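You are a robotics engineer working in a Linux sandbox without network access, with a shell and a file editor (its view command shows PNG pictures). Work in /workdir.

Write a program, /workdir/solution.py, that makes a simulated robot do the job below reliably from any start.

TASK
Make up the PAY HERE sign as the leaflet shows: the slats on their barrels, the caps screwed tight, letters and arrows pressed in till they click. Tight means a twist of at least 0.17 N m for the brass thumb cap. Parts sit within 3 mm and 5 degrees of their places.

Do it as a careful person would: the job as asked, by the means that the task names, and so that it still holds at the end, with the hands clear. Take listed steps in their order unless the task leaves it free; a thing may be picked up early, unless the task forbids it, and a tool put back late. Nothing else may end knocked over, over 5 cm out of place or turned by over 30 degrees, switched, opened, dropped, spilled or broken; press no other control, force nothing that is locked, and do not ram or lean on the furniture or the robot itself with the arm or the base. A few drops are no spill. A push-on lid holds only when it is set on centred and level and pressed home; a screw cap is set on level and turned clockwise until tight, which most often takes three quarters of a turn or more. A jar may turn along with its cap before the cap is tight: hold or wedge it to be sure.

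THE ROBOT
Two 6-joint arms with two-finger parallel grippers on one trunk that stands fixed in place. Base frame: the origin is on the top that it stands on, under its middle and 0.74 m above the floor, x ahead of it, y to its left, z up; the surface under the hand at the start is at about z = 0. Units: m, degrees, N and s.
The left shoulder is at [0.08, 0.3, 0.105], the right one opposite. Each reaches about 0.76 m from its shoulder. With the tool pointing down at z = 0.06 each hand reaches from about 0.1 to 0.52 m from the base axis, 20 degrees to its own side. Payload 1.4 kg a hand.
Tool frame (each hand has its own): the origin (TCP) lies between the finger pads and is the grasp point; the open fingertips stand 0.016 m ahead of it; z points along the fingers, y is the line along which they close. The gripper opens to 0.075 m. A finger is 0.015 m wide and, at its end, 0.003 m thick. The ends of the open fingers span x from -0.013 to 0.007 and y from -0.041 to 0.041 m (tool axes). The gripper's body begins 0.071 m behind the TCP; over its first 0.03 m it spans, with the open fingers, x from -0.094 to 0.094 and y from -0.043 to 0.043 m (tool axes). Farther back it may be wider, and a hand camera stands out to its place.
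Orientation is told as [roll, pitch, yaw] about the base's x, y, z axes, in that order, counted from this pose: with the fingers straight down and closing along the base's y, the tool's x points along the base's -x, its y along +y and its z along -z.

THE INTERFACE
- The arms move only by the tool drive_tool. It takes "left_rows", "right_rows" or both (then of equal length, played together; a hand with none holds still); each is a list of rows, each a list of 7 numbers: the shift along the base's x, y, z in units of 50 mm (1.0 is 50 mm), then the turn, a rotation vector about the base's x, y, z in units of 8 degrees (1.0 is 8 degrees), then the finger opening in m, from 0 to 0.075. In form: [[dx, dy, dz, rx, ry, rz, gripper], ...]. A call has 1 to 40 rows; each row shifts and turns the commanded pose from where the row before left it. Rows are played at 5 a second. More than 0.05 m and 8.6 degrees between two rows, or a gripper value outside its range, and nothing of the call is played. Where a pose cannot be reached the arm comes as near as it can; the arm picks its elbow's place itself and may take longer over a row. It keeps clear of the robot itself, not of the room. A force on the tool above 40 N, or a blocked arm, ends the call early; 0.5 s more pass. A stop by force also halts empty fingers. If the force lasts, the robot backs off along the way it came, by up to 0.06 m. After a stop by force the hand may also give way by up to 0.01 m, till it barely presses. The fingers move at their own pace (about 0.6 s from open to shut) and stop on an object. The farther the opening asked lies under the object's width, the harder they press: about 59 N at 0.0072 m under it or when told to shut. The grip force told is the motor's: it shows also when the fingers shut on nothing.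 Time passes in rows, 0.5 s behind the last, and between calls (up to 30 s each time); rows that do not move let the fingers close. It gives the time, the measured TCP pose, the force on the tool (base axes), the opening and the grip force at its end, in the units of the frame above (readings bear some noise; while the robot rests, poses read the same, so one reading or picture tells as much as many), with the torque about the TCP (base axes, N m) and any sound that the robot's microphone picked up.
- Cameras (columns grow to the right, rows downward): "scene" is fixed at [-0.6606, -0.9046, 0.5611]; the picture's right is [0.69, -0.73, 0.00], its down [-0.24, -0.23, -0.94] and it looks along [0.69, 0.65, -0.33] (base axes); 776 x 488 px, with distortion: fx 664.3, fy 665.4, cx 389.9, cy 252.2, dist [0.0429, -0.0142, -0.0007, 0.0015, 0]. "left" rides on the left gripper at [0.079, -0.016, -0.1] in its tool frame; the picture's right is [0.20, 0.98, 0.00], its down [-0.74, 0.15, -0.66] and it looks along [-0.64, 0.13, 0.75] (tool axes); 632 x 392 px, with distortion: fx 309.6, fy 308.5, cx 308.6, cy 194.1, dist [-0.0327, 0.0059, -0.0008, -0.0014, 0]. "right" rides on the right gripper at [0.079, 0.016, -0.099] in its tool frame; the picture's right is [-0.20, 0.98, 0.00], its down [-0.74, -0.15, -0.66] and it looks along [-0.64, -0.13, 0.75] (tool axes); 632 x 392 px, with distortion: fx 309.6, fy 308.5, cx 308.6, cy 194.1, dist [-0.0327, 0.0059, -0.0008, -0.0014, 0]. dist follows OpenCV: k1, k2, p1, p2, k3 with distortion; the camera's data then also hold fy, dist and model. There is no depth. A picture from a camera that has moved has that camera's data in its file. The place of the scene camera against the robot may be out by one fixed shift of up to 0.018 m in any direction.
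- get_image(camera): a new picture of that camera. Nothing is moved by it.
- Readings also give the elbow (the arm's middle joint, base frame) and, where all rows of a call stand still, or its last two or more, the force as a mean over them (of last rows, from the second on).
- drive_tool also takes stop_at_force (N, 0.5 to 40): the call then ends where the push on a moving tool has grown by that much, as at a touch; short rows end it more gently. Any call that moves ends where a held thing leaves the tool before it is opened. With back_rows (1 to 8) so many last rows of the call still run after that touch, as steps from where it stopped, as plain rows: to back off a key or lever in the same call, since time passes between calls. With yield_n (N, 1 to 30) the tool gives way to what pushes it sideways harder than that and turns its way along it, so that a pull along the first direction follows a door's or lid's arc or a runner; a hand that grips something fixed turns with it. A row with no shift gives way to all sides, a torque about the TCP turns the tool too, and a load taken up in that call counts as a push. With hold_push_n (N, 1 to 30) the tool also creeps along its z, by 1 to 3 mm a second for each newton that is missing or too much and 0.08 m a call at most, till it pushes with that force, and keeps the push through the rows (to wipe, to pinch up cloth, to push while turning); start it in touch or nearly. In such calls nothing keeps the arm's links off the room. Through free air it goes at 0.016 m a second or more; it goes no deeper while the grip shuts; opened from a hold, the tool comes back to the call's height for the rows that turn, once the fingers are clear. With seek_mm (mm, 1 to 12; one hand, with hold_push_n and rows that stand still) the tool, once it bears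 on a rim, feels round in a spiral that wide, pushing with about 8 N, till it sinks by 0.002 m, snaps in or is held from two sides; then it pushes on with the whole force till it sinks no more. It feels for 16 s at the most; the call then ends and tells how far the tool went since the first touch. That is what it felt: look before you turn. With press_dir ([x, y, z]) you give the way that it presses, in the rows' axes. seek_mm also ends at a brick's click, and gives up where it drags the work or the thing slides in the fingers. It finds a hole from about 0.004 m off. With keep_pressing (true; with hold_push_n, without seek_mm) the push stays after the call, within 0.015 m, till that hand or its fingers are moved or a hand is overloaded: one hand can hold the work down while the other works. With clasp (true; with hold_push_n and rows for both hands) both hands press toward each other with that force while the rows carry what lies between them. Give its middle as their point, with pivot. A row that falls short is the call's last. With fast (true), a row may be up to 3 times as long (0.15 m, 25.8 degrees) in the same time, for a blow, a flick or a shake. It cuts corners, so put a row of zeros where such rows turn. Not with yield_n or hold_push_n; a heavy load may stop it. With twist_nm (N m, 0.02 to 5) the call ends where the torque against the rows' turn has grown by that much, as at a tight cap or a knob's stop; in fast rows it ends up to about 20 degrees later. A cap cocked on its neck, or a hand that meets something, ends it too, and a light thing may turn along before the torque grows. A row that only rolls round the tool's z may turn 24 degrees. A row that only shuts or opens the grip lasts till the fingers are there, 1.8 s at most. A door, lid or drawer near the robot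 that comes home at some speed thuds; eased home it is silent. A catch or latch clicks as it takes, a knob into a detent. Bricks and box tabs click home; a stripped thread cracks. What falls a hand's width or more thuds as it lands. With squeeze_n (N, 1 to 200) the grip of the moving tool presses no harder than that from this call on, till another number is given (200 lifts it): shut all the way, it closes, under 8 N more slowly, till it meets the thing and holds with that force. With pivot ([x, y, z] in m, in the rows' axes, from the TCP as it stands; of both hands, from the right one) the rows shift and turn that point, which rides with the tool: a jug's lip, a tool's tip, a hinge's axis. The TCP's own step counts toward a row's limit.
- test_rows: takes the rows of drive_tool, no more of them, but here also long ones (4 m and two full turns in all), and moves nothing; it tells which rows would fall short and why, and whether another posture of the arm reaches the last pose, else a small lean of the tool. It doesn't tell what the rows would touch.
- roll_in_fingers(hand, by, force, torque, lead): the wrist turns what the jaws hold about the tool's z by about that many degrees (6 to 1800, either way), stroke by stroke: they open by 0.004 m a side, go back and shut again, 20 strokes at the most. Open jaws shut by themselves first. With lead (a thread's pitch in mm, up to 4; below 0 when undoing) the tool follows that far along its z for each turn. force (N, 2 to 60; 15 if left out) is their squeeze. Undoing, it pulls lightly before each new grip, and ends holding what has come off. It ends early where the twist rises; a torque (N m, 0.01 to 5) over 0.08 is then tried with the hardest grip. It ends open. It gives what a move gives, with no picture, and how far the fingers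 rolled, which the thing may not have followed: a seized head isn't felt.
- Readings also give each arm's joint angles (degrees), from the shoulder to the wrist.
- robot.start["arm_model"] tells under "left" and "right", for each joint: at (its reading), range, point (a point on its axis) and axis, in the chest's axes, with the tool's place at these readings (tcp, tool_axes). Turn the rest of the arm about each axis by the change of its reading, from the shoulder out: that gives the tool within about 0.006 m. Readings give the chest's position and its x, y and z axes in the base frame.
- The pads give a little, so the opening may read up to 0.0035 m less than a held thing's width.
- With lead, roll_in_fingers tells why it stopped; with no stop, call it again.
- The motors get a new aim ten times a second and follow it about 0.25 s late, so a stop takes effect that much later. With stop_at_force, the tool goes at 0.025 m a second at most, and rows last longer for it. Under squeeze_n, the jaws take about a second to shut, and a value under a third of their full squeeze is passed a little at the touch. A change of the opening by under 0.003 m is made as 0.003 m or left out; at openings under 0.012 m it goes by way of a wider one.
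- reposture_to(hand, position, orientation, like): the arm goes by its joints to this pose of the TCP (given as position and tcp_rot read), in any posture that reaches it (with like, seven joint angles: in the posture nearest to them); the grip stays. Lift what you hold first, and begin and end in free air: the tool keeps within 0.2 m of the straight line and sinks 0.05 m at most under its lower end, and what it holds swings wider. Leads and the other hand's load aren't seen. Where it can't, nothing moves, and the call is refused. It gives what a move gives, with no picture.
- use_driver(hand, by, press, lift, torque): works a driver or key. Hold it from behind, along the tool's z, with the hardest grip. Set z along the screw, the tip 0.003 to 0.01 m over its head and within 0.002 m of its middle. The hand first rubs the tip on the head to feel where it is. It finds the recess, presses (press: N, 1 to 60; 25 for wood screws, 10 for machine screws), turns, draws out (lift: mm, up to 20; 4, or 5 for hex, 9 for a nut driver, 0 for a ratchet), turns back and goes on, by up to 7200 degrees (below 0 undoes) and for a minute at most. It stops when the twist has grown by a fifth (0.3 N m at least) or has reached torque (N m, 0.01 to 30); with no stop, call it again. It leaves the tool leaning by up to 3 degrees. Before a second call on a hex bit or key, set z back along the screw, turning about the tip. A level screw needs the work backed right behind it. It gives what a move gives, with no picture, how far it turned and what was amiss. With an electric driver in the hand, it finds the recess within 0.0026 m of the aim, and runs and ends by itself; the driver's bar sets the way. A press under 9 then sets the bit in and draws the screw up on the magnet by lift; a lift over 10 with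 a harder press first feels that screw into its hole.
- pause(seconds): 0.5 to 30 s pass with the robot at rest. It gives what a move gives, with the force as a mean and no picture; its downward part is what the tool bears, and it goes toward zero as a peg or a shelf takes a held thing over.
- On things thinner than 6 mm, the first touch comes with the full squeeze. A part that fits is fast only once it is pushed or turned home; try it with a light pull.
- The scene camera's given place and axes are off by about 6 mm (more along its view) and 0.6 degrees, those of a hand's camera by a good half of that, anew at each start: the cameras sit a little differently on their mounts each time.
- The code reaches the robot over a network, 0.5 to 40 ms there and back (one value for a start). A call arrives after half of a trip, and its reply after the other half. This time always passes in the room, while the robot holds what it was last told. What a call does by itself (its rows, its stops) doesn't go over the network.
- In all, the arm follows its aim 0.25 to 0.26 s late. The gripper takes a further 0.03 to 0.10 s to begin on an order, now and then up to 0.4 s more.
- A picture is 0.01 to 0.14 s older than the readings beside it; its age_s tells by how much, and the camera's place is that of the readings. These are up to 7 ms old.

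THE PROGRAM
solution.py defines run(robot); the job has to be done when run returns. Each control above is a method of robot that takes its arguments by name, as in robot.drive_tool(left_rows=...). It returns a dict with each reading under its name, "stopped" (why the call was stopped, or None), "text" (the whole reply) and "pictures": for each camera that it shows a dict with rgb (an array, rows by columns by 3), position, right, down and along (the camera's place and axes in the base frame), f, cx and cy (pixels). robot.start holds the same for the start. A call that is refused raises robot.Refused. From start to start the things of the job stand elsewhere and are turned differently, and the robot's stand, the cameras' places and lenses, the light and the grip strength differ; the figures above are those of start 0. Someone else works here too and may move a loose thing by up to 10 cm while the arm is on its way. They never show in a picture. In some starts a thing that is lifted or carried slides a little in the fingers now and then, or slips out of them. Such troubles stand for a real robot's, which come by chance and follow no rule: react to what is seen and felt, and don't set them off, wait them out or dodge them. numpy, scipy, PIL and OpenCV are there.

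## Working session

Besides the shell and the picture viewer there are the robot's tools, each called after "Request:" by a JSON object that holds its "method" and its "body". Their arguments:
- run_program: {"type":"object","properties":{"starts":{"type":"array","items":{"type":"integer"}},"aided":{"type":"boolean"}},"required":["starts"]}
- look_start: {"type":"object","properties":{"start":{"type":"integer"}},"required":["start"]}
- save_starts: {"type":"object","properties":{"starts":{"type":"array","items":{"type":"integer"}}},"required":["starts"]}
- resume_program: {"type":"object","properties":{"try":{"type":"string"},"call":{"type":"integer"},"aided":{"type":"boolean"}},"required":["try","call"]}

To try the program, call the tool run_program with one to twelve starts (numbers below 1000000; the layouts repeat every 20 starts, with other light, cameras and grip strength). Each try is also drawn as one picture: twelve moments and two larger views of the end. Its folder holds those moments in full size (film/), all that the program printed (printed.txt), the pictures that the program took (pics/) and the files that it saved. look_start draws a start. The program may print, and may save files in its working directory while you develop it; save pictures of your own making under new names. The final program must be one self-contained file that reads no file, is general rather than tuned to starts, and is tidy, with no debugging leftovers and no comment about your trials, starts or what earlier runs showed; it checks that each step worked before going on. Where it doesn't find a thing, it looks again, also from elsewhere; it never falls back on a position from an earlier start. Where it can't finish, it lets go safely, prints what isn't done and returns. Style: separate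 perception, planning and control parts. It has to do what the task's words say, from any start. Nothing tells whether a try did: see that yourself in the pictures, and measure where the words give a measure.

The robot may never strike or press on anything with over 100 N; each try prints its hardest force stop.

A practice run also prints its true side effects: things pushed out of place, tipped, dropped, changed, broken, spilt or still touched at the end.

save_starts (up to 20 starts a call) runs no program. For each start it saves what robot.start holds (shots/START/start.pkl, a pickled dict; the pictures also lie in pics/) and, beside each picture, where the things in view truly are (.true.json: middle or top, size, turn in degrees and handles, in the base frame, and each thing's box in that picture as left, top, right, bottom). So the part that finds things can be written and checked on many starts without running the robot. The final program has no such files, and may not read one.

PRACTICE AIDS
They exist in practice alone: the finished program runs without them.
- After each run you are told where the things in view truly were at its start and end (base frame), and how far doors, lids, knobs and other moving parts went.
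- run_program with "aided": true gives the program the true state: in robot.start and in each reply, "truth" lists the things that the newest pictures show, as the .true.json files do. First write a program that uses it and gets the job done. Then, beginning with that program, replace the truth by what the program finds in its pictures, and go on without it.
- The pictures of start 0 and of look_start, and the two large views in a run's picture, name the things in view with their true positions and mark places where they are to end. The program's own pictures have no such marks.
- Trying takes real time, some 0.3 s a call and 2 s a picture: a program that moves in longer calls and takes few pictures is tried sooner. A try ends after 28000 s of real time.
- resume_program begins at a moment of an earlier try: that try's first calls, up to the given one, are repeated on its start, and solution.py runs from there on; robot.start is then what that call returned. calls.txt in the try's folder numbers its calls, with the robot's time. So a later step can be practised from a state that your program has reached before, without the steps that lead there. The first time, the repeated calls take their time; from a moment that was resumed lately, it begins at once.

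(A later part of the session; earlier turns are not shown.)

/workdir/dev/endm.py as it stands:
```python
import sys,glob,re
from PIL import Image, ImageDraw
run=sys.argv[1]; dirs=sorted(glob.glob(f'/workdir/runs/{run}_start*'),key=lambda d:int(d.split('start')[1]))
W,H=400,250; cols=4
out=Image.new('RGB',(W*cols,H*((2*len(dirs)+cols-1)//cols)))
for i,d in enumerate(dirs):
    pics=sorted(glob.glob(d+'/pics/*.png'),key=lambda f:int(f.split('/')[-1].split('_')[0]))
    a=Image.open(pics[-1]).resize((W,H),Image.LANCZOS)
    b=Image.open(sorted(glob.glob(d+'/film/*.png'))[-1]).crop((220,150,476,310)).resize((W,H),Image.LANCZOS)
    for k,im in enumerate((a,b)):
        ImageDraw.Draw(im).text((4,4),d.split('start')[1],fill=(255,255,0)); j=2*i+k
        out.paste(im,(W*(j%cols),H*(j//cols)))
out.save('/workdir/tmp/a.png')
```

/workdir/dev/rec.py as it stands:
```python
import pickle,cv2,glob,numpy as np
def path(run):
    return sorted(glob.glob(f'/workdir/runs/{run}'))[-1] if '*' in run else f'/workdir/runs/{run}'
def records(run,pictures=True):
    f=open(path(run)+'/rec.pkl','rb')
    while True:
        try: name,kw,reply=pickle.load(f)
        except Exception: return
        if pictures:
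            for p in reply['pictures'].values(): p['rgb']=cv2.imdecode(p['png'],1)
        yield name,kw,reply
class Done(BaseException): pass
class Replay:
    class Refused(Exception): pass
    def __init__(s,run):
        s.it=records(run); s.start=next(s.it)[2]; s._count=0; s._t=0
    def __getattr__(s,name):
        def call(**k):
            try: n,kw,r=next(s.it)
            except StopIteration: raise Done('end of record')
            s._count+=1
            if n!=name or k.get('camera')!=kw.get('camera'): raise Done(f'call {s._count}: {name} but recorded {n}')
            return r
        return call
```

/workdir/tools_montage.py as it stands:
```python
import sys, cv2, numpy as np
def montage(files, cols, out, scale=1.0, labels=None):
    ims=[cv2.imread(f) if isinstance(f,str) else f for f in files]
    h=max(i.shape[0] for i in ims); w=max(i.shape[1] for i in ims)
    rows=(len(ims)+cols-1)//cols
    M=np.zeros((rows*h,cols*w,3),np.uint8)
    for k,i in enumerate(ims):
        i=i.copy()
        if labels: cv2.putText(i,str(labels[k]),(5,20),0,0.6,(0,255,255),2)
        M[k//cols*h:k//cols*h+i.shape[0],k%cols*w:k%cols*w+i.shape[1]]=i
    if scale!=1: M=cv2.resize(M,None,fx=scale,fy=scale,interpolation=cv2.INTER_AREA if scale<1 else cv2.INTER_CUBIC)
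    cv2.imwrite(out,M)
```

View /workdir/tmp/a.png

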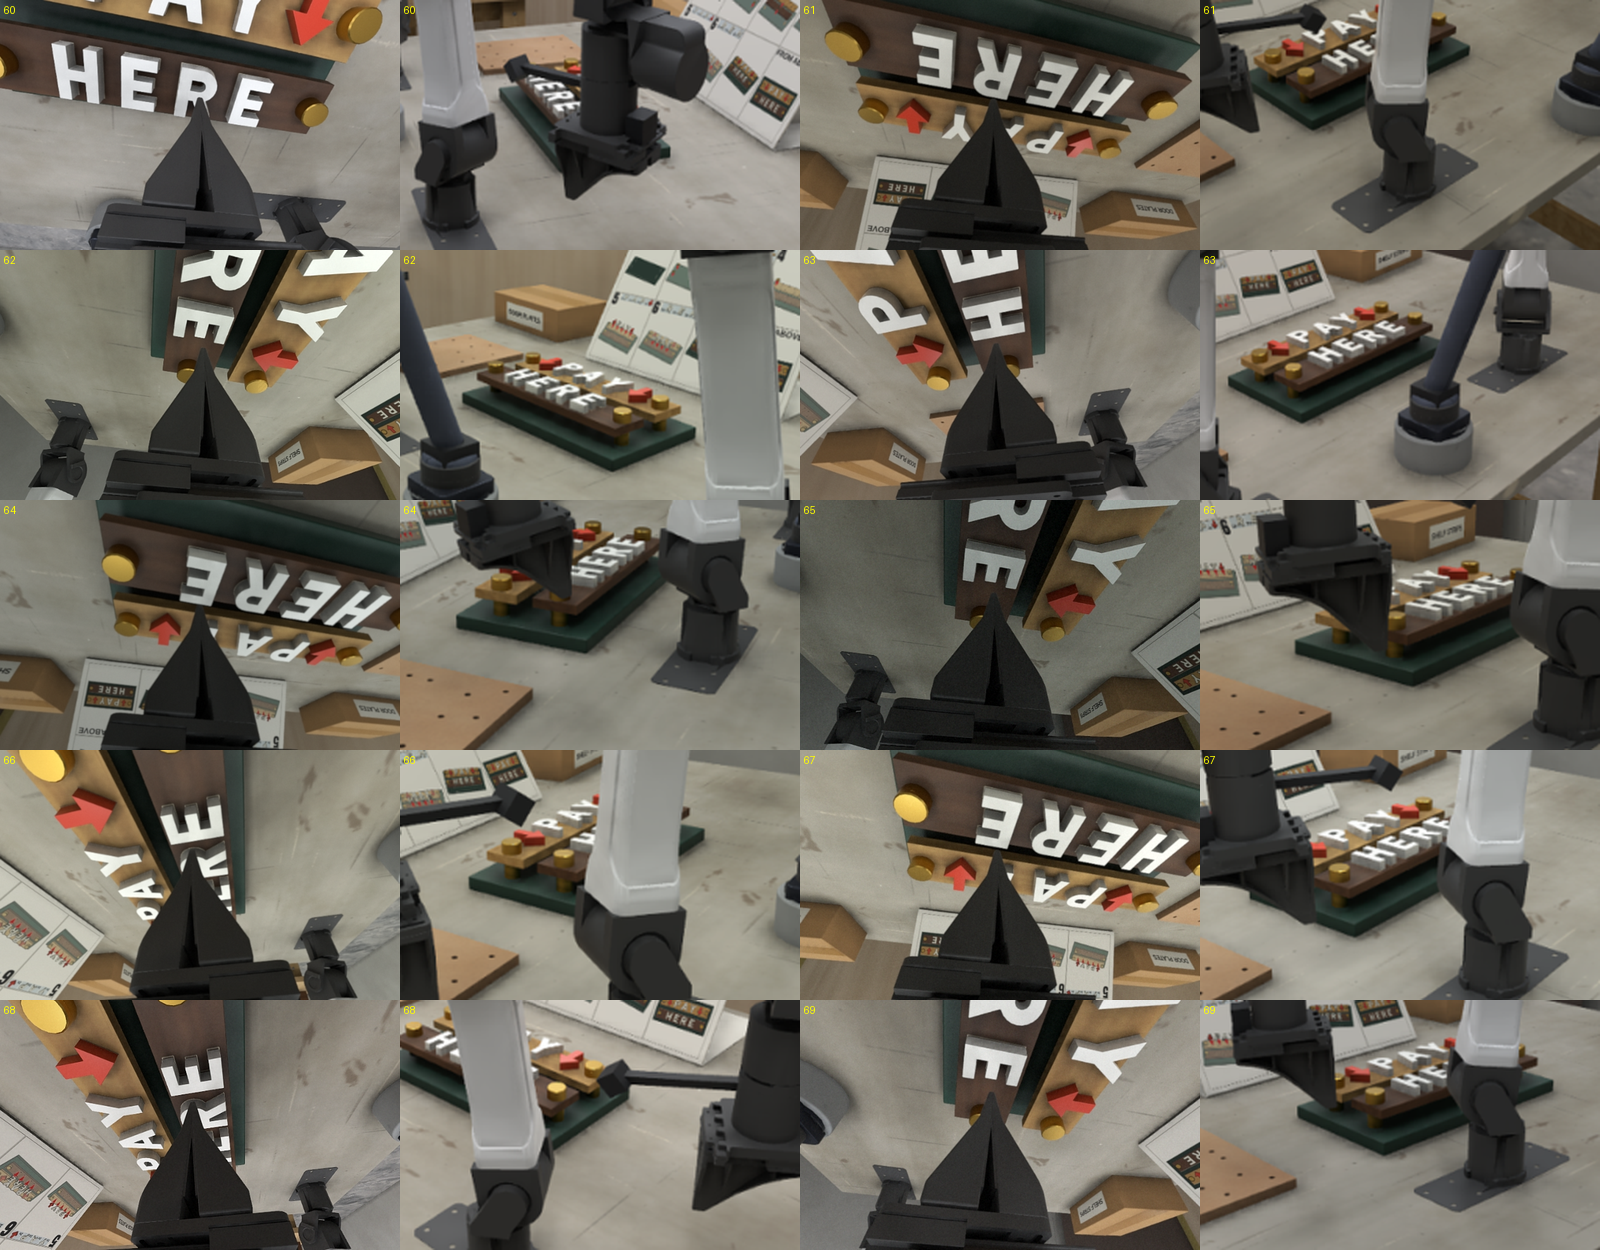

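Request:
{"method": "run_program", "body": {"starts": [70,71,72,73,74,75,76,77,78,79]}}

```text
start 70: the program ran to its end; ended at 1663 s after 1100 calls; force stops 0; side effects: none; picture: runs/022_start70/film.png
truly, at the start (base frame, m): brass barrel middle [0.49, -0.213, 0.01], turned 58.0 degrees; brass barrel middle [0.35, -0.338, 0.01], turned 32.0 degrees; brass barrel middle [0.241, -0.533, 0.01], turned 55.0 degrees; brass barrel middle [0.475, -0.344, 0.01], turned -57.0 degrees; oak slat middle [0.387, 0.18, 0.006], turned 1.0 degrees; walnut slat middle [0.38, -0.276, 0.006], turned 0.0 degrees; brass thumb cap middle [0.431, -0.397, 0.007], turned 123.0 degrees; brass thumb cap middle [0.527, -0.336, 0.007], turned 18.0 degrees; brass thumb cap middle [0.278, -0.339, 0.007], turned -106.0 degrees; brass thumb cap middle [0.369, -0.456, 0.007], turned -27.0 degrees; red arrow middle [0.196, 0.461, 0.01], turned -161.0 degrees; p-shaped letter middle [0.501, 0.393, 0.01], turned -65.0 degrees; a-shaped letter middle [0.27, 0.326, 0.014], turned -90.0 degrees; y-shaped letter middle [0.461, 0.089, 0.009], turned 150.0 degrees; red arrow middle [0.153, 0.187, 0.01], turned -34.0 degrees; h-shaped letter middle [0.156, 0.247, 0.01], turned 89.0 degrees
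truly, at the end (base frame, m): brass barrel middle [0.276, -0.187, 0.028], turned 30.0 degrees; oak slat middle [0.352, -0.052, 0.044], turned -90.0 degrees; walnut slat middle [0.276, -0.052, 0.044], turned -90.0 degrees; brass thumb cap middle [0.352, -0.188, 0.057], turned -21.0 degrees; brass thumb cap middle [0.353, 0.084, 0.057], turned 89.0 degrees; brass thumb cap middle [0.276, -0.188, 0.057], turned -11.0 degrees; brass thumb cap middle [0.277, 0.084, 0.057], turned 53.0 degrees; red arrow middle [0.352, -0.148, 0.052], turned -91.0 degrees; p-shaped letter middle [0.353, -0.003, 0.052], turned -90.0 degrees; a-shaped letter middle [0.352, -0.052, 0.052], turned -91.0 degrees; y-shaped letter middle [0.352, -0.1, 0.052], turned -90.0 degrees; red arrow middle [0.353, 0.044, 0.052], turned -91.0 degrees; h-shaped letter middle [0.277, 0.02, 0.052], turned 89.0 degrees; e-shaped letter middle [0.276, -0.028, 0.052], turned -90.0 degrees; r-shaped letter middle [0.276, -0.076, 0.052], turned -91.0 degrees; e-shaped letter middle [0.276, -0.124, 0.052], turned -90.0 degrees
Setback: the arrow does not go into its holes
Setback: the R is not where it was
Setback: the R is not where it was
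Setback: something is in the way
The sign is made up.

start 71: the program ran to its end; ended at 1648 s after 1010 calls; force stops 0; side effects: none; picture: runs/022_start71/film.png
truly, at the start (base frame, m): brass barrel middle [0.313, -0.258, 0.01], turned 57.0 degrees; brass barrel middle [0.382, -0.293, 0.01], turned 123.0 degrees; brass barrel middle [0.429, -0.235, 0.01], turned 26.0 degrees; brass barrel middle [0.587, -0.105, 0.01], turned 118.0 degrees; oak slat middle [0.38, 0.376, 0.006], turned 0.0 degrees; walnut slat middle [0.369, -0.129, 0.006], turned 5.0 degrees; brass thumb cap middle [0.204, -0.213, 0.007], turned -148.0 degrees; brass thumb cap middle [0.381, -0.217, 0.007], turned 156.0 degrees; brass thumb cap middle [0.322, -0.204, 0.007], turned -168.0 degrees; brass thumb cap middle [0.128, -0.023, 0.007], turned 138.0 degrees; red arrow middle [0.532, 0.576, 0.01], turned -44.0 degrees; p-shaped letter middle [0.492, 0.684, 0.01], turned 155.0 degrees; a-shaped letter middle [0.185, 0.421, 0.009], turned -109.0 degrees; y-shaped letter middle [0.515, 0.496, 0.009], turned 48.0 degrees; red arrow middle [0.27, 0.586, 0.014], turned -90.0 degrees; h-shaped letter middle [0.075, 0.612, 0.01], turned 101.0 degrees
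truly, at the end (base frame, m): brass barrel middle [0.352, 0.284, 0.028], turned -150.0 degrees; brass barrel middle [0.276, 0.284, 0.028], turned 35.0 degrees; oak slat middle [0.353, 0.149, 0.044], turned -90.0 degrees; walnut slat middle [0.276, 0.148, 0.044], turned -90.0 degrees; brass thumb cap middle [0.276, 0.284, 0.057], turned -107.0 degrees; brass thumb cap middle [0.352, 0.284, 0.057], turned -133.0 degrees; brass thumb cap middle [0.352, 0.012, 0.057], turned -17.0 degrees; brass thumb cap middle [0.276, 0.012, 0.057], turned 87.0 degrees; red arrow middle [0.353, 0.053, 0.052], turned -90.0 degrees; p-shaped letter middle [0.353, 0.197, 0.052], turned -90.0 degrees; a-shaped letter middle [0.353, 0.149, 0.052], turned -90.0 degrees; y-shaped letter middle [0.353, 0.101, 0.052], turned -90.0 degrees; h-shaped letter middle [0.276, 0.22, 0.052], turned 90.0 degrees; e-shaped letter middle [0.276, 0.172, 0.052], turned -91.0 degrees; r-shaped letter middle [0.276, 0.124, 0.052], turned -90.0 degrees; e-shaped letter middle [0.276, 0.076, 0.052], turned -90.0 degrees
Setback: the barrel is not where it was
Setback: something is in the way
Setback: the part slipped out of the fingers
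Setback: the P is not where it was
The sign is made up.

start 72: the program ran to its end; ended at 1606 s after 998 calls; force stops 0; side effects: none; picture: runs/022_start72/film.png
truly, at the start (base frame, m): brass barrel middle [0.414, -0.308, 0.01], turned -72.0 degrees; brass barrel middle [0.459, -0.151, 0.01], turned 38.0 degrees; brass barrel middle [0.283, -0.295, 0.01], turned -79.0 degrees; oak slat middle [0.276, 0.433, 0.006], turned 1.0 degrees; walnut slat middle [0.316, -0.047, 0.006], turned -176.0 degrees; brass thumb cap middle [0.149, 0.217, 0.007], turned 8.0 degrees; brass thumb cap middle [0.368, -0.201, 0.007], turned 140.0 degrees; brass thumb cap middle [0.388, -0.118, 0.007], turned -124.0 degrees; red arrow middle [0.29, 0.517, 0.014], turned -89.0 degrees; p-shaped letter middle [0.427, 0.347, 0.01], turned 157.0 degrees; a-shaped letter middle [0.354, 0.76, 0.009], turned -111.0 degrees; y-shaped letter middle [0.475, 0.543, 0.009], turned 112.0 degrees; red arrow middle [0.442, 0.67, 0.01], turned -102.0 degrees; h-shaped letter middle [0.044, 0.5, 0.01], turned 34.0 degrees; e-shaped letter middle [0.444, 0.607, 0.01], turned -87.0 degrees; r-shaped letter middle [0.038, 0.635, 0.01], turned -4.0 degrees
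truly, at the end (base frame, m): brass barrel middle [0.226, 0.063, 0.028], turned -112.0 degrees; oak slat middle [0.303, 0.198, 0.044], turned -90.0 degrees; walnut slat middle [0.226, 0.198, 0.044], turned -91.0 degrees; brass thumb cap middle [0.227, 0.334, 0.057], turned 53.0 degrees; brass thumb cap middle [0.303, 0.334, 0.057], turned -6.0 degrees; brass thumb cap middle [0.226, 0.062, 0.057], turned 171.0 degrees; brass thumb cap middle [0.302, 0.062, 0.057], turned -108.0 degrees; red arrow middle [0.304, 0.294, 0.052], turned -90.0 degrees; p-shaped letter middle [0.303, 0.246, 0.052], turned -91.0 degrees; a-shaped letter middle [0.303, 0.198, 0.052], turned -90.0 degrees; y-shaped letter middle [0.303, 0.15, 0.052], turned -90.0 degrees; red arrow middle [0.303, 0.102, 0.052], turned -91.0 degrees; h-shaped letter middle [0.227, 0.27, 0.052], turned -90.0 degrees; e-shaped letter middle [0.226, 0.126, 0.052], turned -91.0 degrees; r-shaped letter middle [0.226, 0.173, 0.052], turned -91.0 degrees; e-shaped letter middle [0.227, 0.222, 0.052], turned -90.0 degrees
Setback: the P is not where it was
Setback: the A is not in the fingers
The sign is made up.

start 73: the program ran to its end; ended at 1563 s after 1021 calls; force stops 0; side effects: none; picture: runs/022_start73/film.png
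truly, at the start (base frame, m): brass barrel middle [0.486, -0.352, 0.01], turned 114.0 degrees; brass barrel middle [0.448, -0.179, 0.01], turned -177.0 degrees; brass barrel middle [0.447, -0.072, 0.01], turned 109.0 degrees; brass barrel middle [0.337, -0.359, 0.01], turned -51.0 degrees; oak slat middle [0.297, 0.178, 0.006], turned 0.0 degrees; walnut slat middle [0.376, -0.271, 0.006], turned -4.0 degrees; brass thumb cap middle [0.505, -0.132, 0.007], turned 118.0 degrees; brass thumb cap middle [0.227, -0.403, 0.007], turned 8.0 degrees; brass thumb cap middle [0.162, -0.241, 0.007], turned -85.0 degrees; brass thumb cap middle [0.34, -0.427, 0.007], turned 85.0 degrees; red arrow middle [0.167, 0.301, 0.01], turned 84.0 degrees; p-shaped letter middle [0.306, 0.456, 0.01], turned -120.0 degrees; a-shaped letter middle [0.172, 0.036, 0.009], turned -178.0 degrees; y-shaped letter middle [0.456, 0.051, 0.009], turned 88.0 degrees; red arrow middle [0.487, 0.46, 0.01], turned -119.0 degrees; h-shaped letter middle [0.27, 0.266, 0.014], turned -90.0 degrees
truly, at the end (base frame, m): brass barrel middle [0.278, -0.184, 0.028], turned 36.0 degrees; oak slat middle [0.354, -0.048, 0.044], turned -90.0 degrees; walnut slat middle [0.279, -0.048, 0.044], turned -90.0 degrees; brass thumb cap middle [0.277, -0.184, 0.057], turned 133.0 degrees; brass thumb cap middle [0.354, 0.087, 0.057], turned -76.0 degrees; brass thumb cap middle [0.353, -0.185, 0.057], turned 110.0 degrees; red arrow middle [0.353, -0.144, 0.052], turned -89.0 degrees; p-shaped letter middle [0.354, 0.0, 0.052], turned -90.0 degrees; a-shaped letter middle [0.354, -0.048, 0.052], turned -91.0 degrees; y-shaped letter middle [0.354, -0.096, 0.052], turned -90.0 degrees; red arrow middle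 [0.355, 0.048, 0.052], turned -90.0 degrees; h-shaped letter middle [0.279, 0.024, 0.052], turned -90.0 degrees; e-shaped letter middle [0.278, -0.12, 0.052], turned -90.0 degrees; r-shaped letter middle [0.278, -0.073, 0.052], turned -90.0 degrees; e-shaped letter middle [0.279, -0.024, 0.052], turned -90.0 degrees; letter holder middle [0.345, 0.327, 0.006], turned -90.0 degrees
Setback: the part slipped out of the fingers
Setback: the cap is not where it was
Setback: the cap is not where it was
The sign is made up.

start 74: the program ran to its end; ended at 1745 s after 1055 calls; force stops 0; side effects: none; picture: runs/022_start74/film.png
truly, at the start (base frame, m): brass barrel middle [0.061, 0.053, 0.01], turned 11.0 degrees; brass barrel middle [0.384, -0.296, 0.01], turned 9.0 degrees; brass barrel middle [0.363, -0.179, 0.01], turned -101.0 degrees; brass barrel middle [0.47, 0.112, 0.01], turned 66.0 degrees; oak slat middle [0.38, 0.376, 0.006], turned 0.0 degrees; walnut slat middle [0.37, -0.091, 0.006], turned -4.0 degrees; brass thumb cap middle [0.526, -0.179, 0.007], turned 12.0 degrees; brass thumb cap middle [0.396, -0.228, 0.007], turned 24.0 degrees; brass thumb cap middle [0.159, -0.255, 0.007], turned 109.0 degrees; red arrow middle [0.124, 0.472, 0.01], turned -8.0 degrees; p-shaped letter middle [0.535, 0.602, 0.01], turned 135.0 degrees; a-shaped letter middle [0.27, 0.526, 0.014], turned -90.0 degrees; y-shaped letter middle [0.498, 0.447, 0.009], turned 3.0 degrees; red arrow middle [0.182, 0.236, 0.01], turned 97.0 degrees; h-shaped letter middle [0.062, 0.456, 0.01], turned 31.0 degrees; e-shaped letter middle [0.384, 0.681, 0.01], turned 167.0 degrees
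truly, at the end (base frame, m): brass barrel middle [0.354, 0.286, 0.028], turned 86.0 degrees; oak slat middle [0.355, 0.15, 0.044], turned -90.0 degrees; walnut slat middle [0.279, 0.149, 0.044], turned -90.0 degrees; brass thumb cap middle [0.354, 0.014, 0.057], turned 65.0 degrees; brass thumb cap middle [0.278, 0.014, 0.057], turned -168.0 degrees; a-shaped letter middle [0.355, 0.15, 0.052], turned -90.0 degrees; y-shaped letter middle [0.355, 0.102, 0.052], turned -90.0 degrees; red arrow middle [0.355, 0.054, 0.052], turned -90.0 degrees; h-shaped letter middle [0.279, 0.221, 0.052], turned -90.0 degrees; e-shaped letter middle [0.279, 0.173, 0.052], turned -89.0 degrees; r-shaped letter middle [0.279, 0.124, 0.052], turned -90.0 degrees; e-shaped letter middle [0.279, 0.077, 0.052], turned -90.0 degrees; letter holder middle [0.345, 0.526, 0.006], turned -90.0 degrees; sign back board middle [0.316, 0.15, 0.029], turned -90.0 degrees
Setback: the part slipped out of the fingers
Setback: something is in the way
Setback: something is in the way
The sign is made up.

start 75: the program ran to its end; ended at 1839 s after 1176 calls; force stops 0; side effects: none; picture: runs/022_start75/film.png
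truly, at the start (base frame, m): brass barrel middle [0.421, 0.131, 0.01], turned 81.0 degrees; brass barrel middle [0.507, -0.064, 0.01], turned 105.0 degrees; brass barrel middle [0.319, -0.252, 0.01], turned 120.0 degrees; oak slat middle [0.279, 0.437, 0.006], turned -3.0 degrees; walnut slat middle [0.315, -0.053, 0.006], turned 5.0 degrees; brass thumb cap middle [0.107, 0.008, 0.007], turned -79.0 degrees; brass thumb cap middle [0.407, -0.234, 0.007], turned -124.0 degrees; brass thumb cap middle [0.356, -0.339, 0.007], turned 115.0 degrees; brass thumb cap middle [0.343, -0.174, 0.007], turned 22.0 degrees; red arrow middle [0.295, 0.516, 0.014], turned -90.0 degrees; p-shaped letter middle [0.37, 0.636, 0.014], turned -90.0 degrees; a-shaped letter middle [0.587, 0.481, 0.009], turned -107.0 degrees; y-shaped letter middle [0.37, 0.516, 0.014], turned -90.0 degrees; red arrow middle [0.468, 0.646, 0.01], turned -89.0 degrees; h-shaped letter middle [0.36, 0.713, 0.01], turned 7.0 degrees; e-shaped letter middle [0.038, 0.462, 0.01], turned -69.0 degrees
truly, at the end (base frame, m): brass barrel middle [0.301, 0.333, 0.028], turned 139.0 degrees; brass barrel middle [0.225, 0.333, 0.028], turned 172.0 degrees; oak slat middle [0.301, 0.196, 0.044], turned -90.0 degrees; walnut slat middle [0.225, 0.198, 0.044], turned -90.0 degrees; brass thumb cap middle [0.301, 0.333, 0.057], turned -114.0 degrees; brass thumb cap middle [0.225, 0.333, 0.057], turned 1.0 degrees; red arrow middle [0.301, 0.292, 0.052], turned -90.0 degrees; p-shaped letter middle [0.301, 0.245, 0.052], turned -90.0 degrees; a-shaped letter middle [0.301, 0.196, 0.052], turned -90.0 degrees; y-shaped letter middle [0.301, 0.148, 0.052], turned -90.0 degrees; red arrow middle [0.301, 0.1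, 0.052], turned -90.0 degrees; h-shaped letter middle [0.225, 0.27, 0.052], turned -91.0 degrees; r-shaped letter middle [0.225, 0.173, 0.052], turned -90.0 degrees; e-shaped letter middle [0.225, 0.222, 0.052], turned -90.0 degrees; letter holder middle [0.294, 0.576, 0.006], turned -90.0 degrees; sign back board middle [0.262, 0.197, 0.029], turned -90.0 degrees
Setback: the cap slipped out of the fingers
Setback: the A is not in the fingers
Setback: something is in the way
Setback: something is in the way
Setback: something is in the way
The sign is made up.

start 76: the program ran to its end; ended at 1920 s after 1228 calls; force stops 0; side effects: none; picture: runs/022_start76/film.png
truly, at the start (base frame, m): brass barrel middle [0.428, -0.163, 0.01], turned 14.0 degrees; brass barrel middle [0.461, -0.502, 0.01], turned -76.0 degrees; brass barrel middle [0.456, -0.065, 0.01], turned -4.0 degrees; brass barrel middle [0.406, -0.256, 0.01], turned -23.0 degrees; oak slat middle [0.387, 0.171, 0.006], turned -1.0 degrees; walnut slat middle [0.324, -0.332, 0.006], turned -4.0 degrees; brass thumb cap middle [0.492, -0.154, 0.007], turned 167.0 degrees; brass thumb cap middle [0.361, -0.407, 0.007], turned 162.0 degrees; brass thumb cap middle [0.418, -0.409, 0.007], turned 12.0 degrees; brass thumb cap middle [0.284, -0.504, 0.007], turned -87.0 degrees; red arrow middle [0.496, 0.074, 0.01], turned -4.0 degrees; p-shaped letter middle [0.488, 0.413, 0.01], turned -7.0 degrees; a-shaped letter middle [0.324, 0.472, 0.009], turned -38.0 degrees; y-shaped letter middle [0.162, 0.476, 0.009], turned 73.0 degrees; red arrow middle [0.593, 0.201, 0.01], turned -157.0 degrees; h-shaped letter middle [0.121, 0.015, 0.01], turned 24.0 degrees
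truly, at the end (base frame, m): oak slat middle [0.353, -0.056, 0.044], turned -89.0 degrees; walnut slat middle [0.278, -0.057, 0.044], turned -89.0 degrees; brass thumb cap middle [0.351, 0.081, 0.057], turned -5.0 degrees; brass thumb cap middle [0.279, -0.192, 0.057], turned 159.0 degrees; brass thumb cap middle [0.275, 0.08, 0.057], turned 135.0 degrees; red arrow middle [0.352, 0.04, 0.052], turned -90.0 degrees; p-shaped letter middle [0.353, -0.007, 0.052], turned -89.0 degrees; a-shaped letter middle [0.353, -0.056, 0.052], turned -89.0 degrees; y-shaped letter middle [0.354, -0.104, 0.052], turned -89.0 degrees; h-shaped letter middle [0.277, 0.015, 0.052], turned 91.0 degrees; e-shaped letter middle [0.277, -0.033, 0.052], turned -90.0 degrees; r-shaped letter middle [0.278, -0.081, 0.052], turned -89.0 degrees; e-shaped letter middle [0.278, -0.129, 0.052], turned -89.0 degrees; letter holder middle [0.345, 0.326, 0.006], turned -90.0 degrees; sign back board middle [0.315, -0.056, 0.029], turned -89.0 degrees
Setback: something is in the way
Setback: the E is not where it was
The sign is made up.

start 77: the program ran to its end; ended at 2559 s after 1364 calls; force stops 0; side effects: none; picture: runs/022_start77/film.png
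truly, at the start (base frame, m): brass barrel middle [0.442, 0.037, 0.01], turned 142.0 degrees; brass barrel middle [0.335, -0.189, 0.01], turned 63.0 degrees; brass barrel middle [0.24, -0.231, 0.01], turned 48.0 degrees; brass barrel middle [0.473, -0.14, 0.01], turned -26.0 degrees; oak slat middle [0.38, 0.376, 0.006], turned 0.0 degrees; walnut slat middle [0.336, -0.076, 0.006], turned -2.0 degrees; brass thumb cap middle [0.296, -0.238, 0.007], turned -179.0 degrees; brass thumb cap middle [0.269, -0.323, 0.007], turned -76.0 degrees; brass thumb cap middle [0.428, -0.233, 0.007], turned -17.0 degrees; red arrow middle [0.536, 0.589, 0.01], turned 22.0 degrees; p-shaped letter middle [0.406, 0.578, 0.014], turned -88.0 degrees; a-shaped letter middle [0.154, 0.46, 0.009], turned -30.0 degrees; red arrow middle [0.296, 0.683, 0.01], turned -17.0 degrees; h-shaped letter middle [0.26, 0.452, 0.014], turned -88.0 degrees; e-shaped letter middle [0.452, 0.249, 0.01], turned 64.0 degrees; r-shaped letter middle [0.331, 0.574, 0.014], turned -88.0 degrees
truly, at the end (base frame, m): brass barrel middle [0.353, 0.013, 0.028], turned 125.0 degrees; brass barrel middle [0.277, 0.014, 0.028], turned -101.0 degrees; oak slat middle [0.354, 0.149, 0.044], turned -90.0 degrees; walnut slat middle [0.278, 0.149, 0.044], turned -90.0 degrees; brass thumb cap middle [0.353, 0.013, 0.057], turned -178.0 degrees; brass thumb cap middle [0.354, 0.285, 0.057], turned 176.0 degrees; brass thumb cap middle [0.277, 0.013, 0.057], turned -101.0 degrees; red arrow middle [0.353, 0.053, 0.052], turned -90.0 degrees; p-shaped letter middle [0.354, 0.197, 0.052], turned -90.0 degrees; a-shaped letter middle [0.354, 0.149, 0.052], turned -90.0 degrees; y-shaped letter middle [0.273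, -0.065, 0.011], turned 98.0 degrees; red arrow middle [0.354, 0.245, 0.052], turned -91.0 degrees; letter holder middle [0.333, 0.515, 0.006], turned -88.0 degrees; sign back board middle [0.315, 0.149, 0.029], turned -90.0 degrees
Setback: something is in the way
Setback: the Y is not in the fingers
Setback: the Y is not where it was
Setback: the Y is not where it was
Setback: the Y is not where it was
Setback: the Y is not where it was
Setback: the Y is not where it was
Setback: the Y is not where it was
Setback: the Y is not where it was
Setback: the Y is not where it was
Setback: the Y is not in the fingers
Setback: the Y is not where it was
Setback: the Y is not where it was
Setback: the Y is not where it was
Setback: the Y is not where it was
Setback: the Y is not where it was
Setback: the Y is not where it was
Setback: the Y is not in the fingers
Setback: the Y is not where it was
Setback: the Y is not where it was
Setback: the Y is not where it was
Setback: the Y is not where it was
Setback: the Y is not where it was
Setback: the Y is not where it was
Setback: the Y is not where it was
Setback: the Y is not where it was
Not fitted: Y, H, E, R, E

start 78: the program ran to its end; ended at 1750 s after 1049 calls; force stops 0; side effects: none; picture: runs/022_start78/film.png
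truly, at the start (base frame, m): brass barrel middle [0.441, 0.17, 0.01], turned 21.0 degrees; brass barrel middle [0.531, -0.174, 0.01], turned -90.0 degrees; brass barrel middle [0.251, -0.308, 0.01], turned -31.0 degrees; brass barrel middle [0.406, -0.223, 0.01], turned 13.0 degrees; oak slat middle [0.38, 0.376, 0.006], turned 0.0 degrees; walnut slat middle [0.332, -0.06, 0.006], turned 0.0 degrees; brass thumb cap middle [0.49, -0.121, 0.007], turned 116.0 degrees; brass thumb cap middle [0.166, -0.16, 0.007], turned -23.0 degrees; brass thumb cap middle [0.451, 0.095, 0.007], turned 138.0 degrees; red arrow middle [0.36, 0.462, 0.014], turned -89.0 degrees; p-shaped letter middle [0.522, 0.579, 0.01], turned -59.0 degrees; a-shaped letter middle [0.597, 0.421, 0.009], turned 92.0 degrees; y-shaped letter middle [0.248, 0.672, 0.009], turned -64.0 degrees; red arrow middle [0.181, 0.282, 0.01], turned -153.0 degrees; h-shaped letter middle [0.153, 0.498, 0.01], turned -140.0 degrees; e-shaped letter middle [0.434, 0.523, 0.014], turned -89.0 degrees
truly, at the end (base frame, m): brass barrel middle [0.276, 0.284, 0.028], turned 8.0 degrees; brass barrel middle [0.353, 0.012, 0.028], turned -61.0 degrees; brass barrel middle [0.277, 0.013, 0.028], turned 66.0 degrees; oak slat middle [0.352, 0.148, 0.044], turned -90.0 degrees; walnut slat middle [0.276, 0.148, 0.044], turned -90.0 degrees; brass thumb cap middle [0.353, 0.013, 0.057], turned 70.0 degrees; brass thumb cap middle [0.277, 0.012, 0.057], turned -91.0 degrees; brass thumb cap middle [0.276, 0.284, 0.057], turned -15.0 degrees; brass thumb cap middle [0.352, 0.285, 0.057], turned -23.0 degrees; red arrow middle [0.352, 0.244, 0.052], turned -90.0 degrees; p-shaped letter middle [0.352, 0.196, 0.052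], turned -90.0 degrees; a-shaped letter middle [0.352, 0.148, 0.052], turned -90.0 degrees; y-shaped letter middle [0.352, 0.1, 0.052], turned -90.0 degrees; red arrow middle [0.352, 0.052, 0.052], turned -90.0 degrees; h-shaped letter middle [0.277, 0.22, 0.052], turned 90.0 degrees; e-shaped letter middle [0.276, 0.076, 0.052], turned -90.0 degrees
Setback: the A is not where it was
The sign is made up.

start 79: the program ran to its end; ended at 1767 s after 1080 calls; force stops 0; side effects: none; picture: runs/022_start79/film.png
truly, at the start (base frame, m): brass barrel middle [0.439, -0.03, 0.01], turned 69.0 degrees; brass barrel middle [0.365, -0.451, 0.01], turned 40.0 degrees; brass barrel middle [0.171, -0.32, 0.01], turned 176.0 degrees; brass barrel middle [0.544, -0.383, 0.01], turned 4.0 degrees; oak slat middle [0.38, 0.176, 0.006], turned 0.0 degrees; walnut slat middle [0.356, -0.279, 0.006], turned 0.0 degrees; brass thumb cap middle [0.22, -0.526, 0.007], turned -144.0 degrees; brass thumb cap middle [0.153, -0.243, 0.007], turned -16.0 degrees; brass thumb cap middle [0.424, -0.359, 0.007], turned -6.0 degrees; brass thumb cap middle [0.618, -0.293, 0.007], turned 2.0 degrees; red arrow middle [0.198, 0.376, 0.01], turned 3.0 degrees; p-shaped letter middle [0.525, 0.293, 0.01], turned 74.0 degrees; a-shaped letter middle [0.157, 0.173, 0.009], turned -168.0 degrees; y-shaped letter middle [0.285, 0.452, 0.009], turned 109.0 degrees; red arrow middle [0.188, 0.305, 0.01], turned -87.0 degrees; h-shaped letter middle [0.128, 0.378, 0.01], turned -7.0 degrees
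truly, at the end (base frame, m): brass barrel middle [0.276, 0.085, 0.028], turned 176.0 degrees; oak slat middle [0.353, -0.052, 0.044], turned -90.0 degrees; walnut slat middle [0.278, -0.052, 0.044], turned -90.0 degrees; brass thumb cap middle [0.278, -0.188, 0.057], turned 60.0 degrees; brass thumb cap middle [0.276, 0.084, 0.057], turned 137.0 degrees; brass thumb cap middle [0.354, -0.187, 0.057], turned -83.0 degrees; brass thumb cap middle [0.352, 0.085, 0.057], turned 167.0 degrees; red arrow middle [0.353, 0.044, 0.052], turned -90.0 degrees; p-shaped letter middle [0.353, -0.004, 0.052], turned -90.0 degrees; a-shaped letter middle [0.353, -0.052, 0.052], turned -90.0 degrees; y-shaped letter middle [0.353, -0.1, 0.052], turned -90.0 degrees; red arrow middle [0.353, -0.148, 0.052], turned -90.0 degrees; h-shaped letter middle [0.277, 0.02, 0.052], turned -89.0 degrees; e-shaped letter middle [0.278, -0.124, 0.052], turned -90.0 degrees; r-shaped letter middle [0.278, -0.076, 0.052], turned -89.0 degrees; e-shaped letter middle [0.278, -0.028, 0.052], turned -89.0 degrees
The sign is made up.
```

```bash
cd /workdir; python3 dev/endm.py 022; ls shots | head -30 | tr '\n' ' '; ls shots/3/pics
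```

```text
0 1 10 11 12 13 14 15 16 17 18 19 2 3 4 5 6 7 8 9 000_left.json
000_left.png
000_left.true.json
000_right.json
000_right.png
000_right.true.json
000_scene.json
000_scene.png
000_scene.true.json
```

```bash
cd /workdir; ls runs/022_start77/pics/*.png | sed 's/.*\///' | sort -n | awk -F_ '$1>640' | tr '\n' ' '; echo; cat runs/022_start77/pics/$(ls runs/022_start77/pics | grep json | sort -n | tail -1); cat dev/showc.py; cat dev/mock.py | head -80
```

```text
646_left.png 649_left.png 653_left.png 663_left.png 673_left.png 675_left.png 685_left.png 687_left.png 691_left.png 702_left.png 712_left.png 714_left.png 724_left.png 726_left.png 730_left.png 739_left.png 743_left.png 754_left.png 762_left.png 764_left.png 769_left.png 771_left.png 778_left.png 780_left.png 787_left.png 789_left.png 791_left.png 796_left.png 798_left.png 802_left.png 809_left.png 818_left.png 820_left.png 833_left.png 838_left.png 840_left.png 842_left.png 852_left.png 855_left.png 862_left.png 866_left.png 868_left.png 878_left.png 880_left.png 888_left.png 892_left.png 894_left.png 903_left.png 905_left.png 912_left.png 916_left.png 918_left.png 927_left.png 929_left.png 937_left.png 943_right.png 945_right.png 955_right.png 957_right.png 964_right.png 968_right.png 970_right.png 980_right.png 982_right.png 988_right.png 994_right.png 996_right.png 998_right.png 1006_right.png 1008_right.png 1014_right.png 1019_right.png 1021_right.png 1023_right.png 1036_right.png 1038_right.png 1046_right.png 1048_right.png 1054_right.png 1059_right.png 1062_left.png 1064_left.png 1071_left.png 1074_left.png 1080_left.png 1085_right.png 1087_right.png 1097_right.png 1099_right.png 1105_right.png 1110_right.png 1112_right.png 1114_right.png 1121_right.png 1124_right.png 1130_right.png 1135_right.png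 1137_right.png 1139_right.png 1147_right.png 1149_right.png 1155_right.png 1160_right.png 1162_right.png 1164_right.png 1170_right.png 1172_right.png 1181_right.png 1186_right.png 1188_right.png 1190_right.png 1203_right.png 1205_right.png 1215_right.png 1217_right.png 1223_right.png 1228_right.png 1231_right.png 1233_right.png 1241_right.png 1243_right.png 1249_right.png 1254_right.png 1256_right.png 1258_right.png 1260_right.png 1269_right.png 1271_right.png 1278_right.png 1280_right.png 1282_right.png 1291_right.png 1293_right.png 1299_right.png 1304_right.png 1306_right.png 1308_right.png 1313_right.png 1315_right.png 1321_right.png 1326_right.png 1328_right.png 1330_right.png 1338_right.png 1340_right.png 1348_right.png 1354_right.png 1356_right.png 1358_right.png 1365_right.png 1367_right.png 1374_right.png 1379_right.png 1381_right.png 1383_right.png 1393_right.png 1395_right.png 1401_right.png 1406_right.png 1410_left.png 1412_left.png 1422_left.png 1424_left.png 1431_left.png 
{"position": [0.2577, -0.0542, 0.184], "right": [0.4164, -0.8996, 0.1315], "down": [-0.903, -0.3925, 0.1744], "along": [-0.1054, -0.1914, -0.9758], "f": 309.6, "cx": 308.6, "cy": 194.1, "fy": 308.5, "dist": [-0.0327, 0.0059, -0.0008, -0.0014, 0], "model": "radial", "age_s": 0.018}"""showc.py cols scale crop run:call run:call ... -> tmp/a.png ; crop=1 shows the finger region only; fits of that call are overlaid when crop<0"""
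import sys,cv2,numpy as np,pickle
sys.path.insert(0,'/workdir')
from tools_montage import montage
from rec import *
from sol import *
cols,scale,crop=int(sys.argv[1]),float(sys.argv[2]),int(sys.argv[3]); want={}
items=[]
for a in sys.argv[4:]:
    run,cs=a.split(':')
    for c in cs.split(','): items.append((run,int(c)))
got={}
for run in {r for r,_ in items}:
    cs={c for r,c in items if r==run}
    for i,(n,k,r) in enumerate(records(run,False)):
        if i in cs:
            if n!='get_image': print('no picture',run,i); continue
            got[run,i]=(k['camera'],r['pictures'][k['camera']])
def fits(run,c):
    f=open(path(run)+'/fits.pkl','rb')
    while True:
        try: x=pickle.load(f)
        except Exception: return
        if x[0]==c: yield x[1:]
ims=[];labels=[]
for it in items:
    if it not in got: continue
    h,p=got[it]; p['rgb']=cv2.imdecode(p['png'],1); im=cv2.resize(p['rgb'][...,::-1],None,fx=scale,fy=scale,interpolation=cv2.INTER_CUBIC)
    if crop<0:
        v=View(h,p,0.02)
        for kind,X in fits(*it):
            for u in v.project(apply(X,model_edges(kind,inv(X)[:3,3]).points)):
                if np.all(np.abs(u)<2000): cv2.circle(im,tuple(np.round((u+.5)*scale-.5).astype(int)),0 if scale<2.5 else 1,(255,0,255),-1)
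    if abs(crop)==1: im=im[int(90*scale):int(250*scale),int(215*scale):int(405*scale)]
    ims.append(np.ascontiguousarray(im[::-1,::-1])); labels.append(f'{it[0][-2:]} c{it[1]}')
montage(ims,cols,'/workdir/tmp/a.png',labels=labels,scale=1)
"""ideal robot, stubbed perception: catches slips in the control code and shows routes"""
from util import *
import pickle,time,sol
class Mock:
    def __init__(s,start):
        s.start=start; s._count=0; s.r={k:v for k,v in start.items() if k!='pictures'}; s.T={}; s.t=0; s.turned=0
        for h in HANDS:
            a,b,c=np.array(start[h+'_tcp_rot'])*DEG; s.T[h]=pose(rz(c)@ry(b)@rx(a)@DOWN,start[h+'_position'])
    def drive_tool(s,**k):
        s._count+=1; h='left' if 'left_rows' in k else 'right'; rows=k[h+'_rows']; assert 1<=len(rows)<=40; s.t+=0.2*len(rows)+0.5
        for r in (rows[:2] if 'twist_nm' in k and s.turned>=5 else rows):
            assert norm(np.array(r[:3]))<=1.001 and norm(np.array(r[3:6]))<=1.07 and 0<=r[6]<=0.075
            s.T[h]=pose(turn(np.array(r[3:6])*8*DEG)@s.T[h][:3,:3],s.T[h][:3,3]+np.array(r[:3])*.05)
        r=dict(s.r,stopped=None,text='',t=s.t)
        r[h+'_position']=s.T[h][:3,3]; r[h+'_tcp_rot']=Rotation.from_matrix(s.T[h][:3,:3]@DOWN).as_euler('xyz',degrees=True); r[h+'_width']=max(rows[-1][6],s.width)
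        r[h+'_moment']=[0,0,0.4 if s.turned>=6 else 0]
        s.r=dict(r)
        if 'hold_push_n' in k: r['heard']='snap'
        if 'twist_nm' in k:
            s.turned+=1
            if s.turned>=6: r['stopped']='torque'
        return r
for n in eval(sys.argv[1]):
    run=f'{"007" if n<10 else "011"}_start{n}'; V=load_views(run); t0=time.time()
    R=Mock(next(records(run))[2]); R.width=0; sol._LOG.update(file=open(f'../tmp/mock{n}.txt','w'),robot=R); M=SignMaker(R)
    w=pickle.load(open(f'../tmp/w{n}.pkl','rb')); M.world=w; M.planner=Planner(w)
    for a in M.arms.values(): a.estimator=w.estimator; a.swing(mirrored(a.hand,PARKED))
    M.survey=lambda:None; sol.checkpoint=lambda *a:None
    def look():
        v=w.last_view[M.arm.hand]; v.camera=M.arm.pose@v.mount; R.t+=1.4; return v
    M.look=look; w.find_again=lambda v,p:True; sol.in_fingers=lambda v,k,a,b,f:(a,False)
    def spot(v): w.doubt*=1-0.85*clearness(v,v.camera,v.cover(grow=15))
    w.spot_parts=spot
    pinch=M.pinch
    def p2(part,slot,g): R.width=g.width; R.turned=0; pinch(part,slot,g)
    M.pinch=p2
    rel=M.release
    def r3(T): R.width=0; rel(T)
    M.release=r3
    hgt=M.height
    M.height=lambda:(0.004 if M.hold.part.kind=='cap' else hgt())
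    route=M.planner.route
    def r2(hand,a,b,opening,load=()):
        way=route(hand,a,b,opening,load); ob=Obstacles(w.heights()); pts=np.vstack([gripper_points(hand,round(opening,2)),*load]); Q=[a]+way
        q=np.vstack([np.linspace(x,y,40) for x,y in zip(Q,Q[1:])]); room=ob.room(apply(w.estimator.tool(hand,q,0),pts),ob.TIGHT); br=body_room(hand,q,opening,load)
        if room.min()<0.002 or br.min()<min(0.002,br[0],br[-1])-0.001:
            print('  route',n,hand,f'room {room.min()*1000:.0f} at {room.argmin()}/{len(q)} body {br.min()*1000:.0f} at {br.argmin()}',[np.round(x/DEG).astype(int).tolist() for x in Q])
        return way
    M.planner.route=r2
    try: M.make_sign(); M.withdraw()
    except Exception: import traceback; print(traceback.format_exc()[-300:])
    L=open(f'../tmp/mock{n}.txt').read().splitlines()
    print(n,f'cpu {time.time()-t0:.0f}s sim {R.t:.0f}s calls {R._count}','undone',[s.kind for s in w.slots if not s.done],'plans',sum('PLAN' in l for l in L),'search',sum('SEARCH' in l for l in L),[l for l in L if 'SETBACK' in l][:4],flush=True)
```

View /workdir/runs/022_start77/film.png

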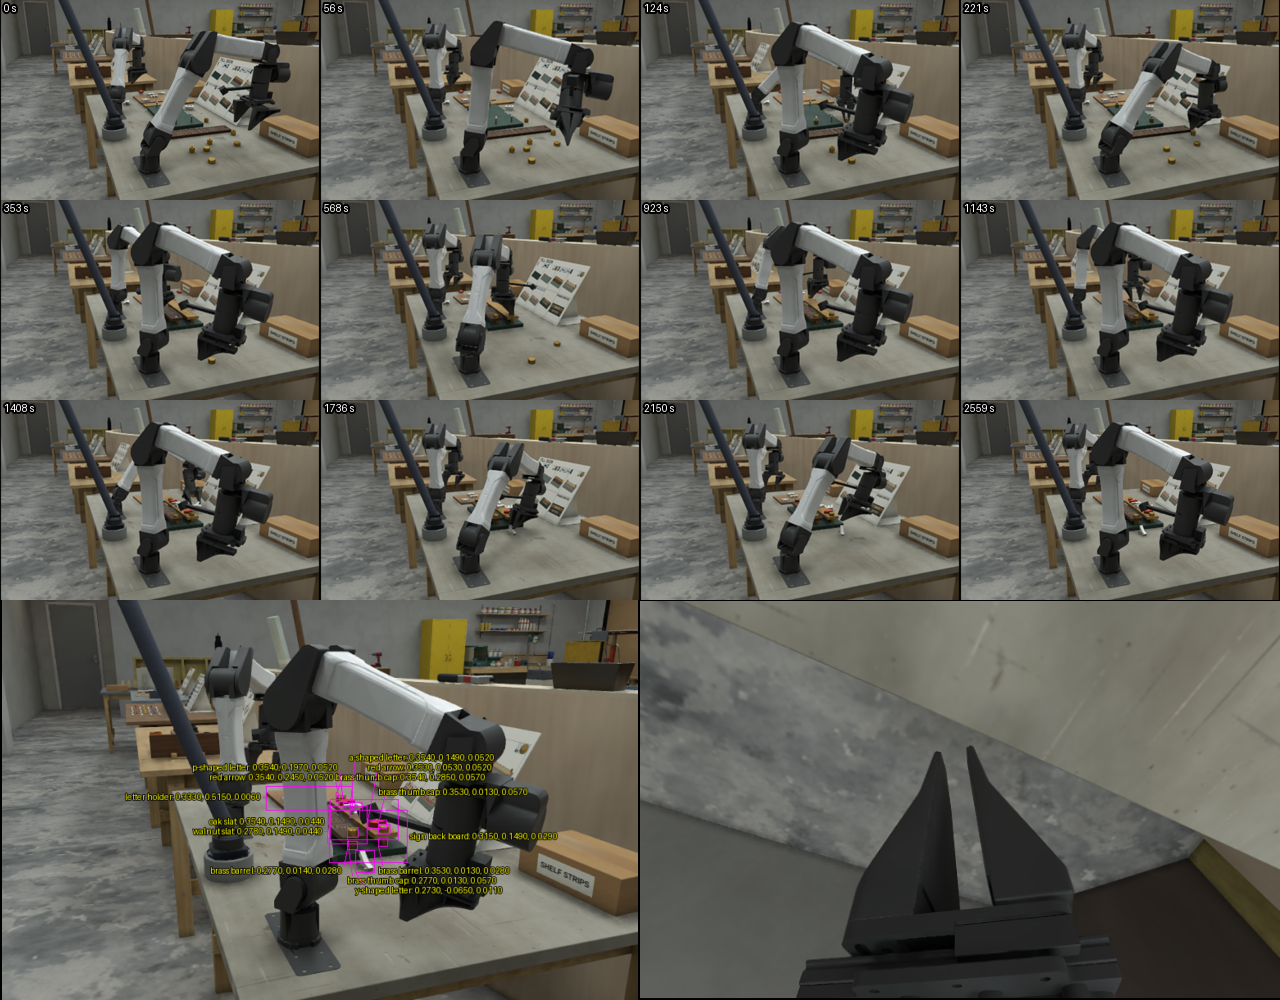

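```bash
cd /workdir; cat > dev/showp.py <<'EOF'
"""showp.py run cols scale crop from to [count] -> tmp/a.png (pictures of a tidy run)"""
import sys,glob,cv2,numpy as np
sys.path.insert(0,'/workdir')
from tools_montage import montage
run,cols,scale,crop=sys.argv[1],int(sys.argv[2]),float(sys.argv[3]),int(sys.argv[4])
P=sorted(((int(f.split('/')[-1].split('_')[0]),f) for f in glob.glob(f'/workdir/runs/{run}/pics/*.png')))
if ',' in sys.argv[5]: want=set(map(int,sys.argv[5].strip(',').split(','))); P=[p for p in P if p[0] in want]
else: P=[p for p in P if int(sys.argv[5])<=p[0]<=int(sys.argv[6])]
ims=[]
for n,f in P:
    im=cv2.imread(f)
    if crop==1: im=im[60:270,185:435]
    im=cv2.resize(im,None,fx=scale,fy=scale,interpolation=cv2.INTER_AREA if scale<1 else cv2.INTER_CUBIC)
    ims.append(np.ascontiguousarray(im[::-1,::-1]))
montage(ims,cols,'/workdir/tmp/a.png',labels=[f.split('/')[-1][:-4] for _,f in P],scale=1)
EOF
python3 dev/showp.py 022_start77 7 0.9 1 830 1062
```

```text
(no output)
```

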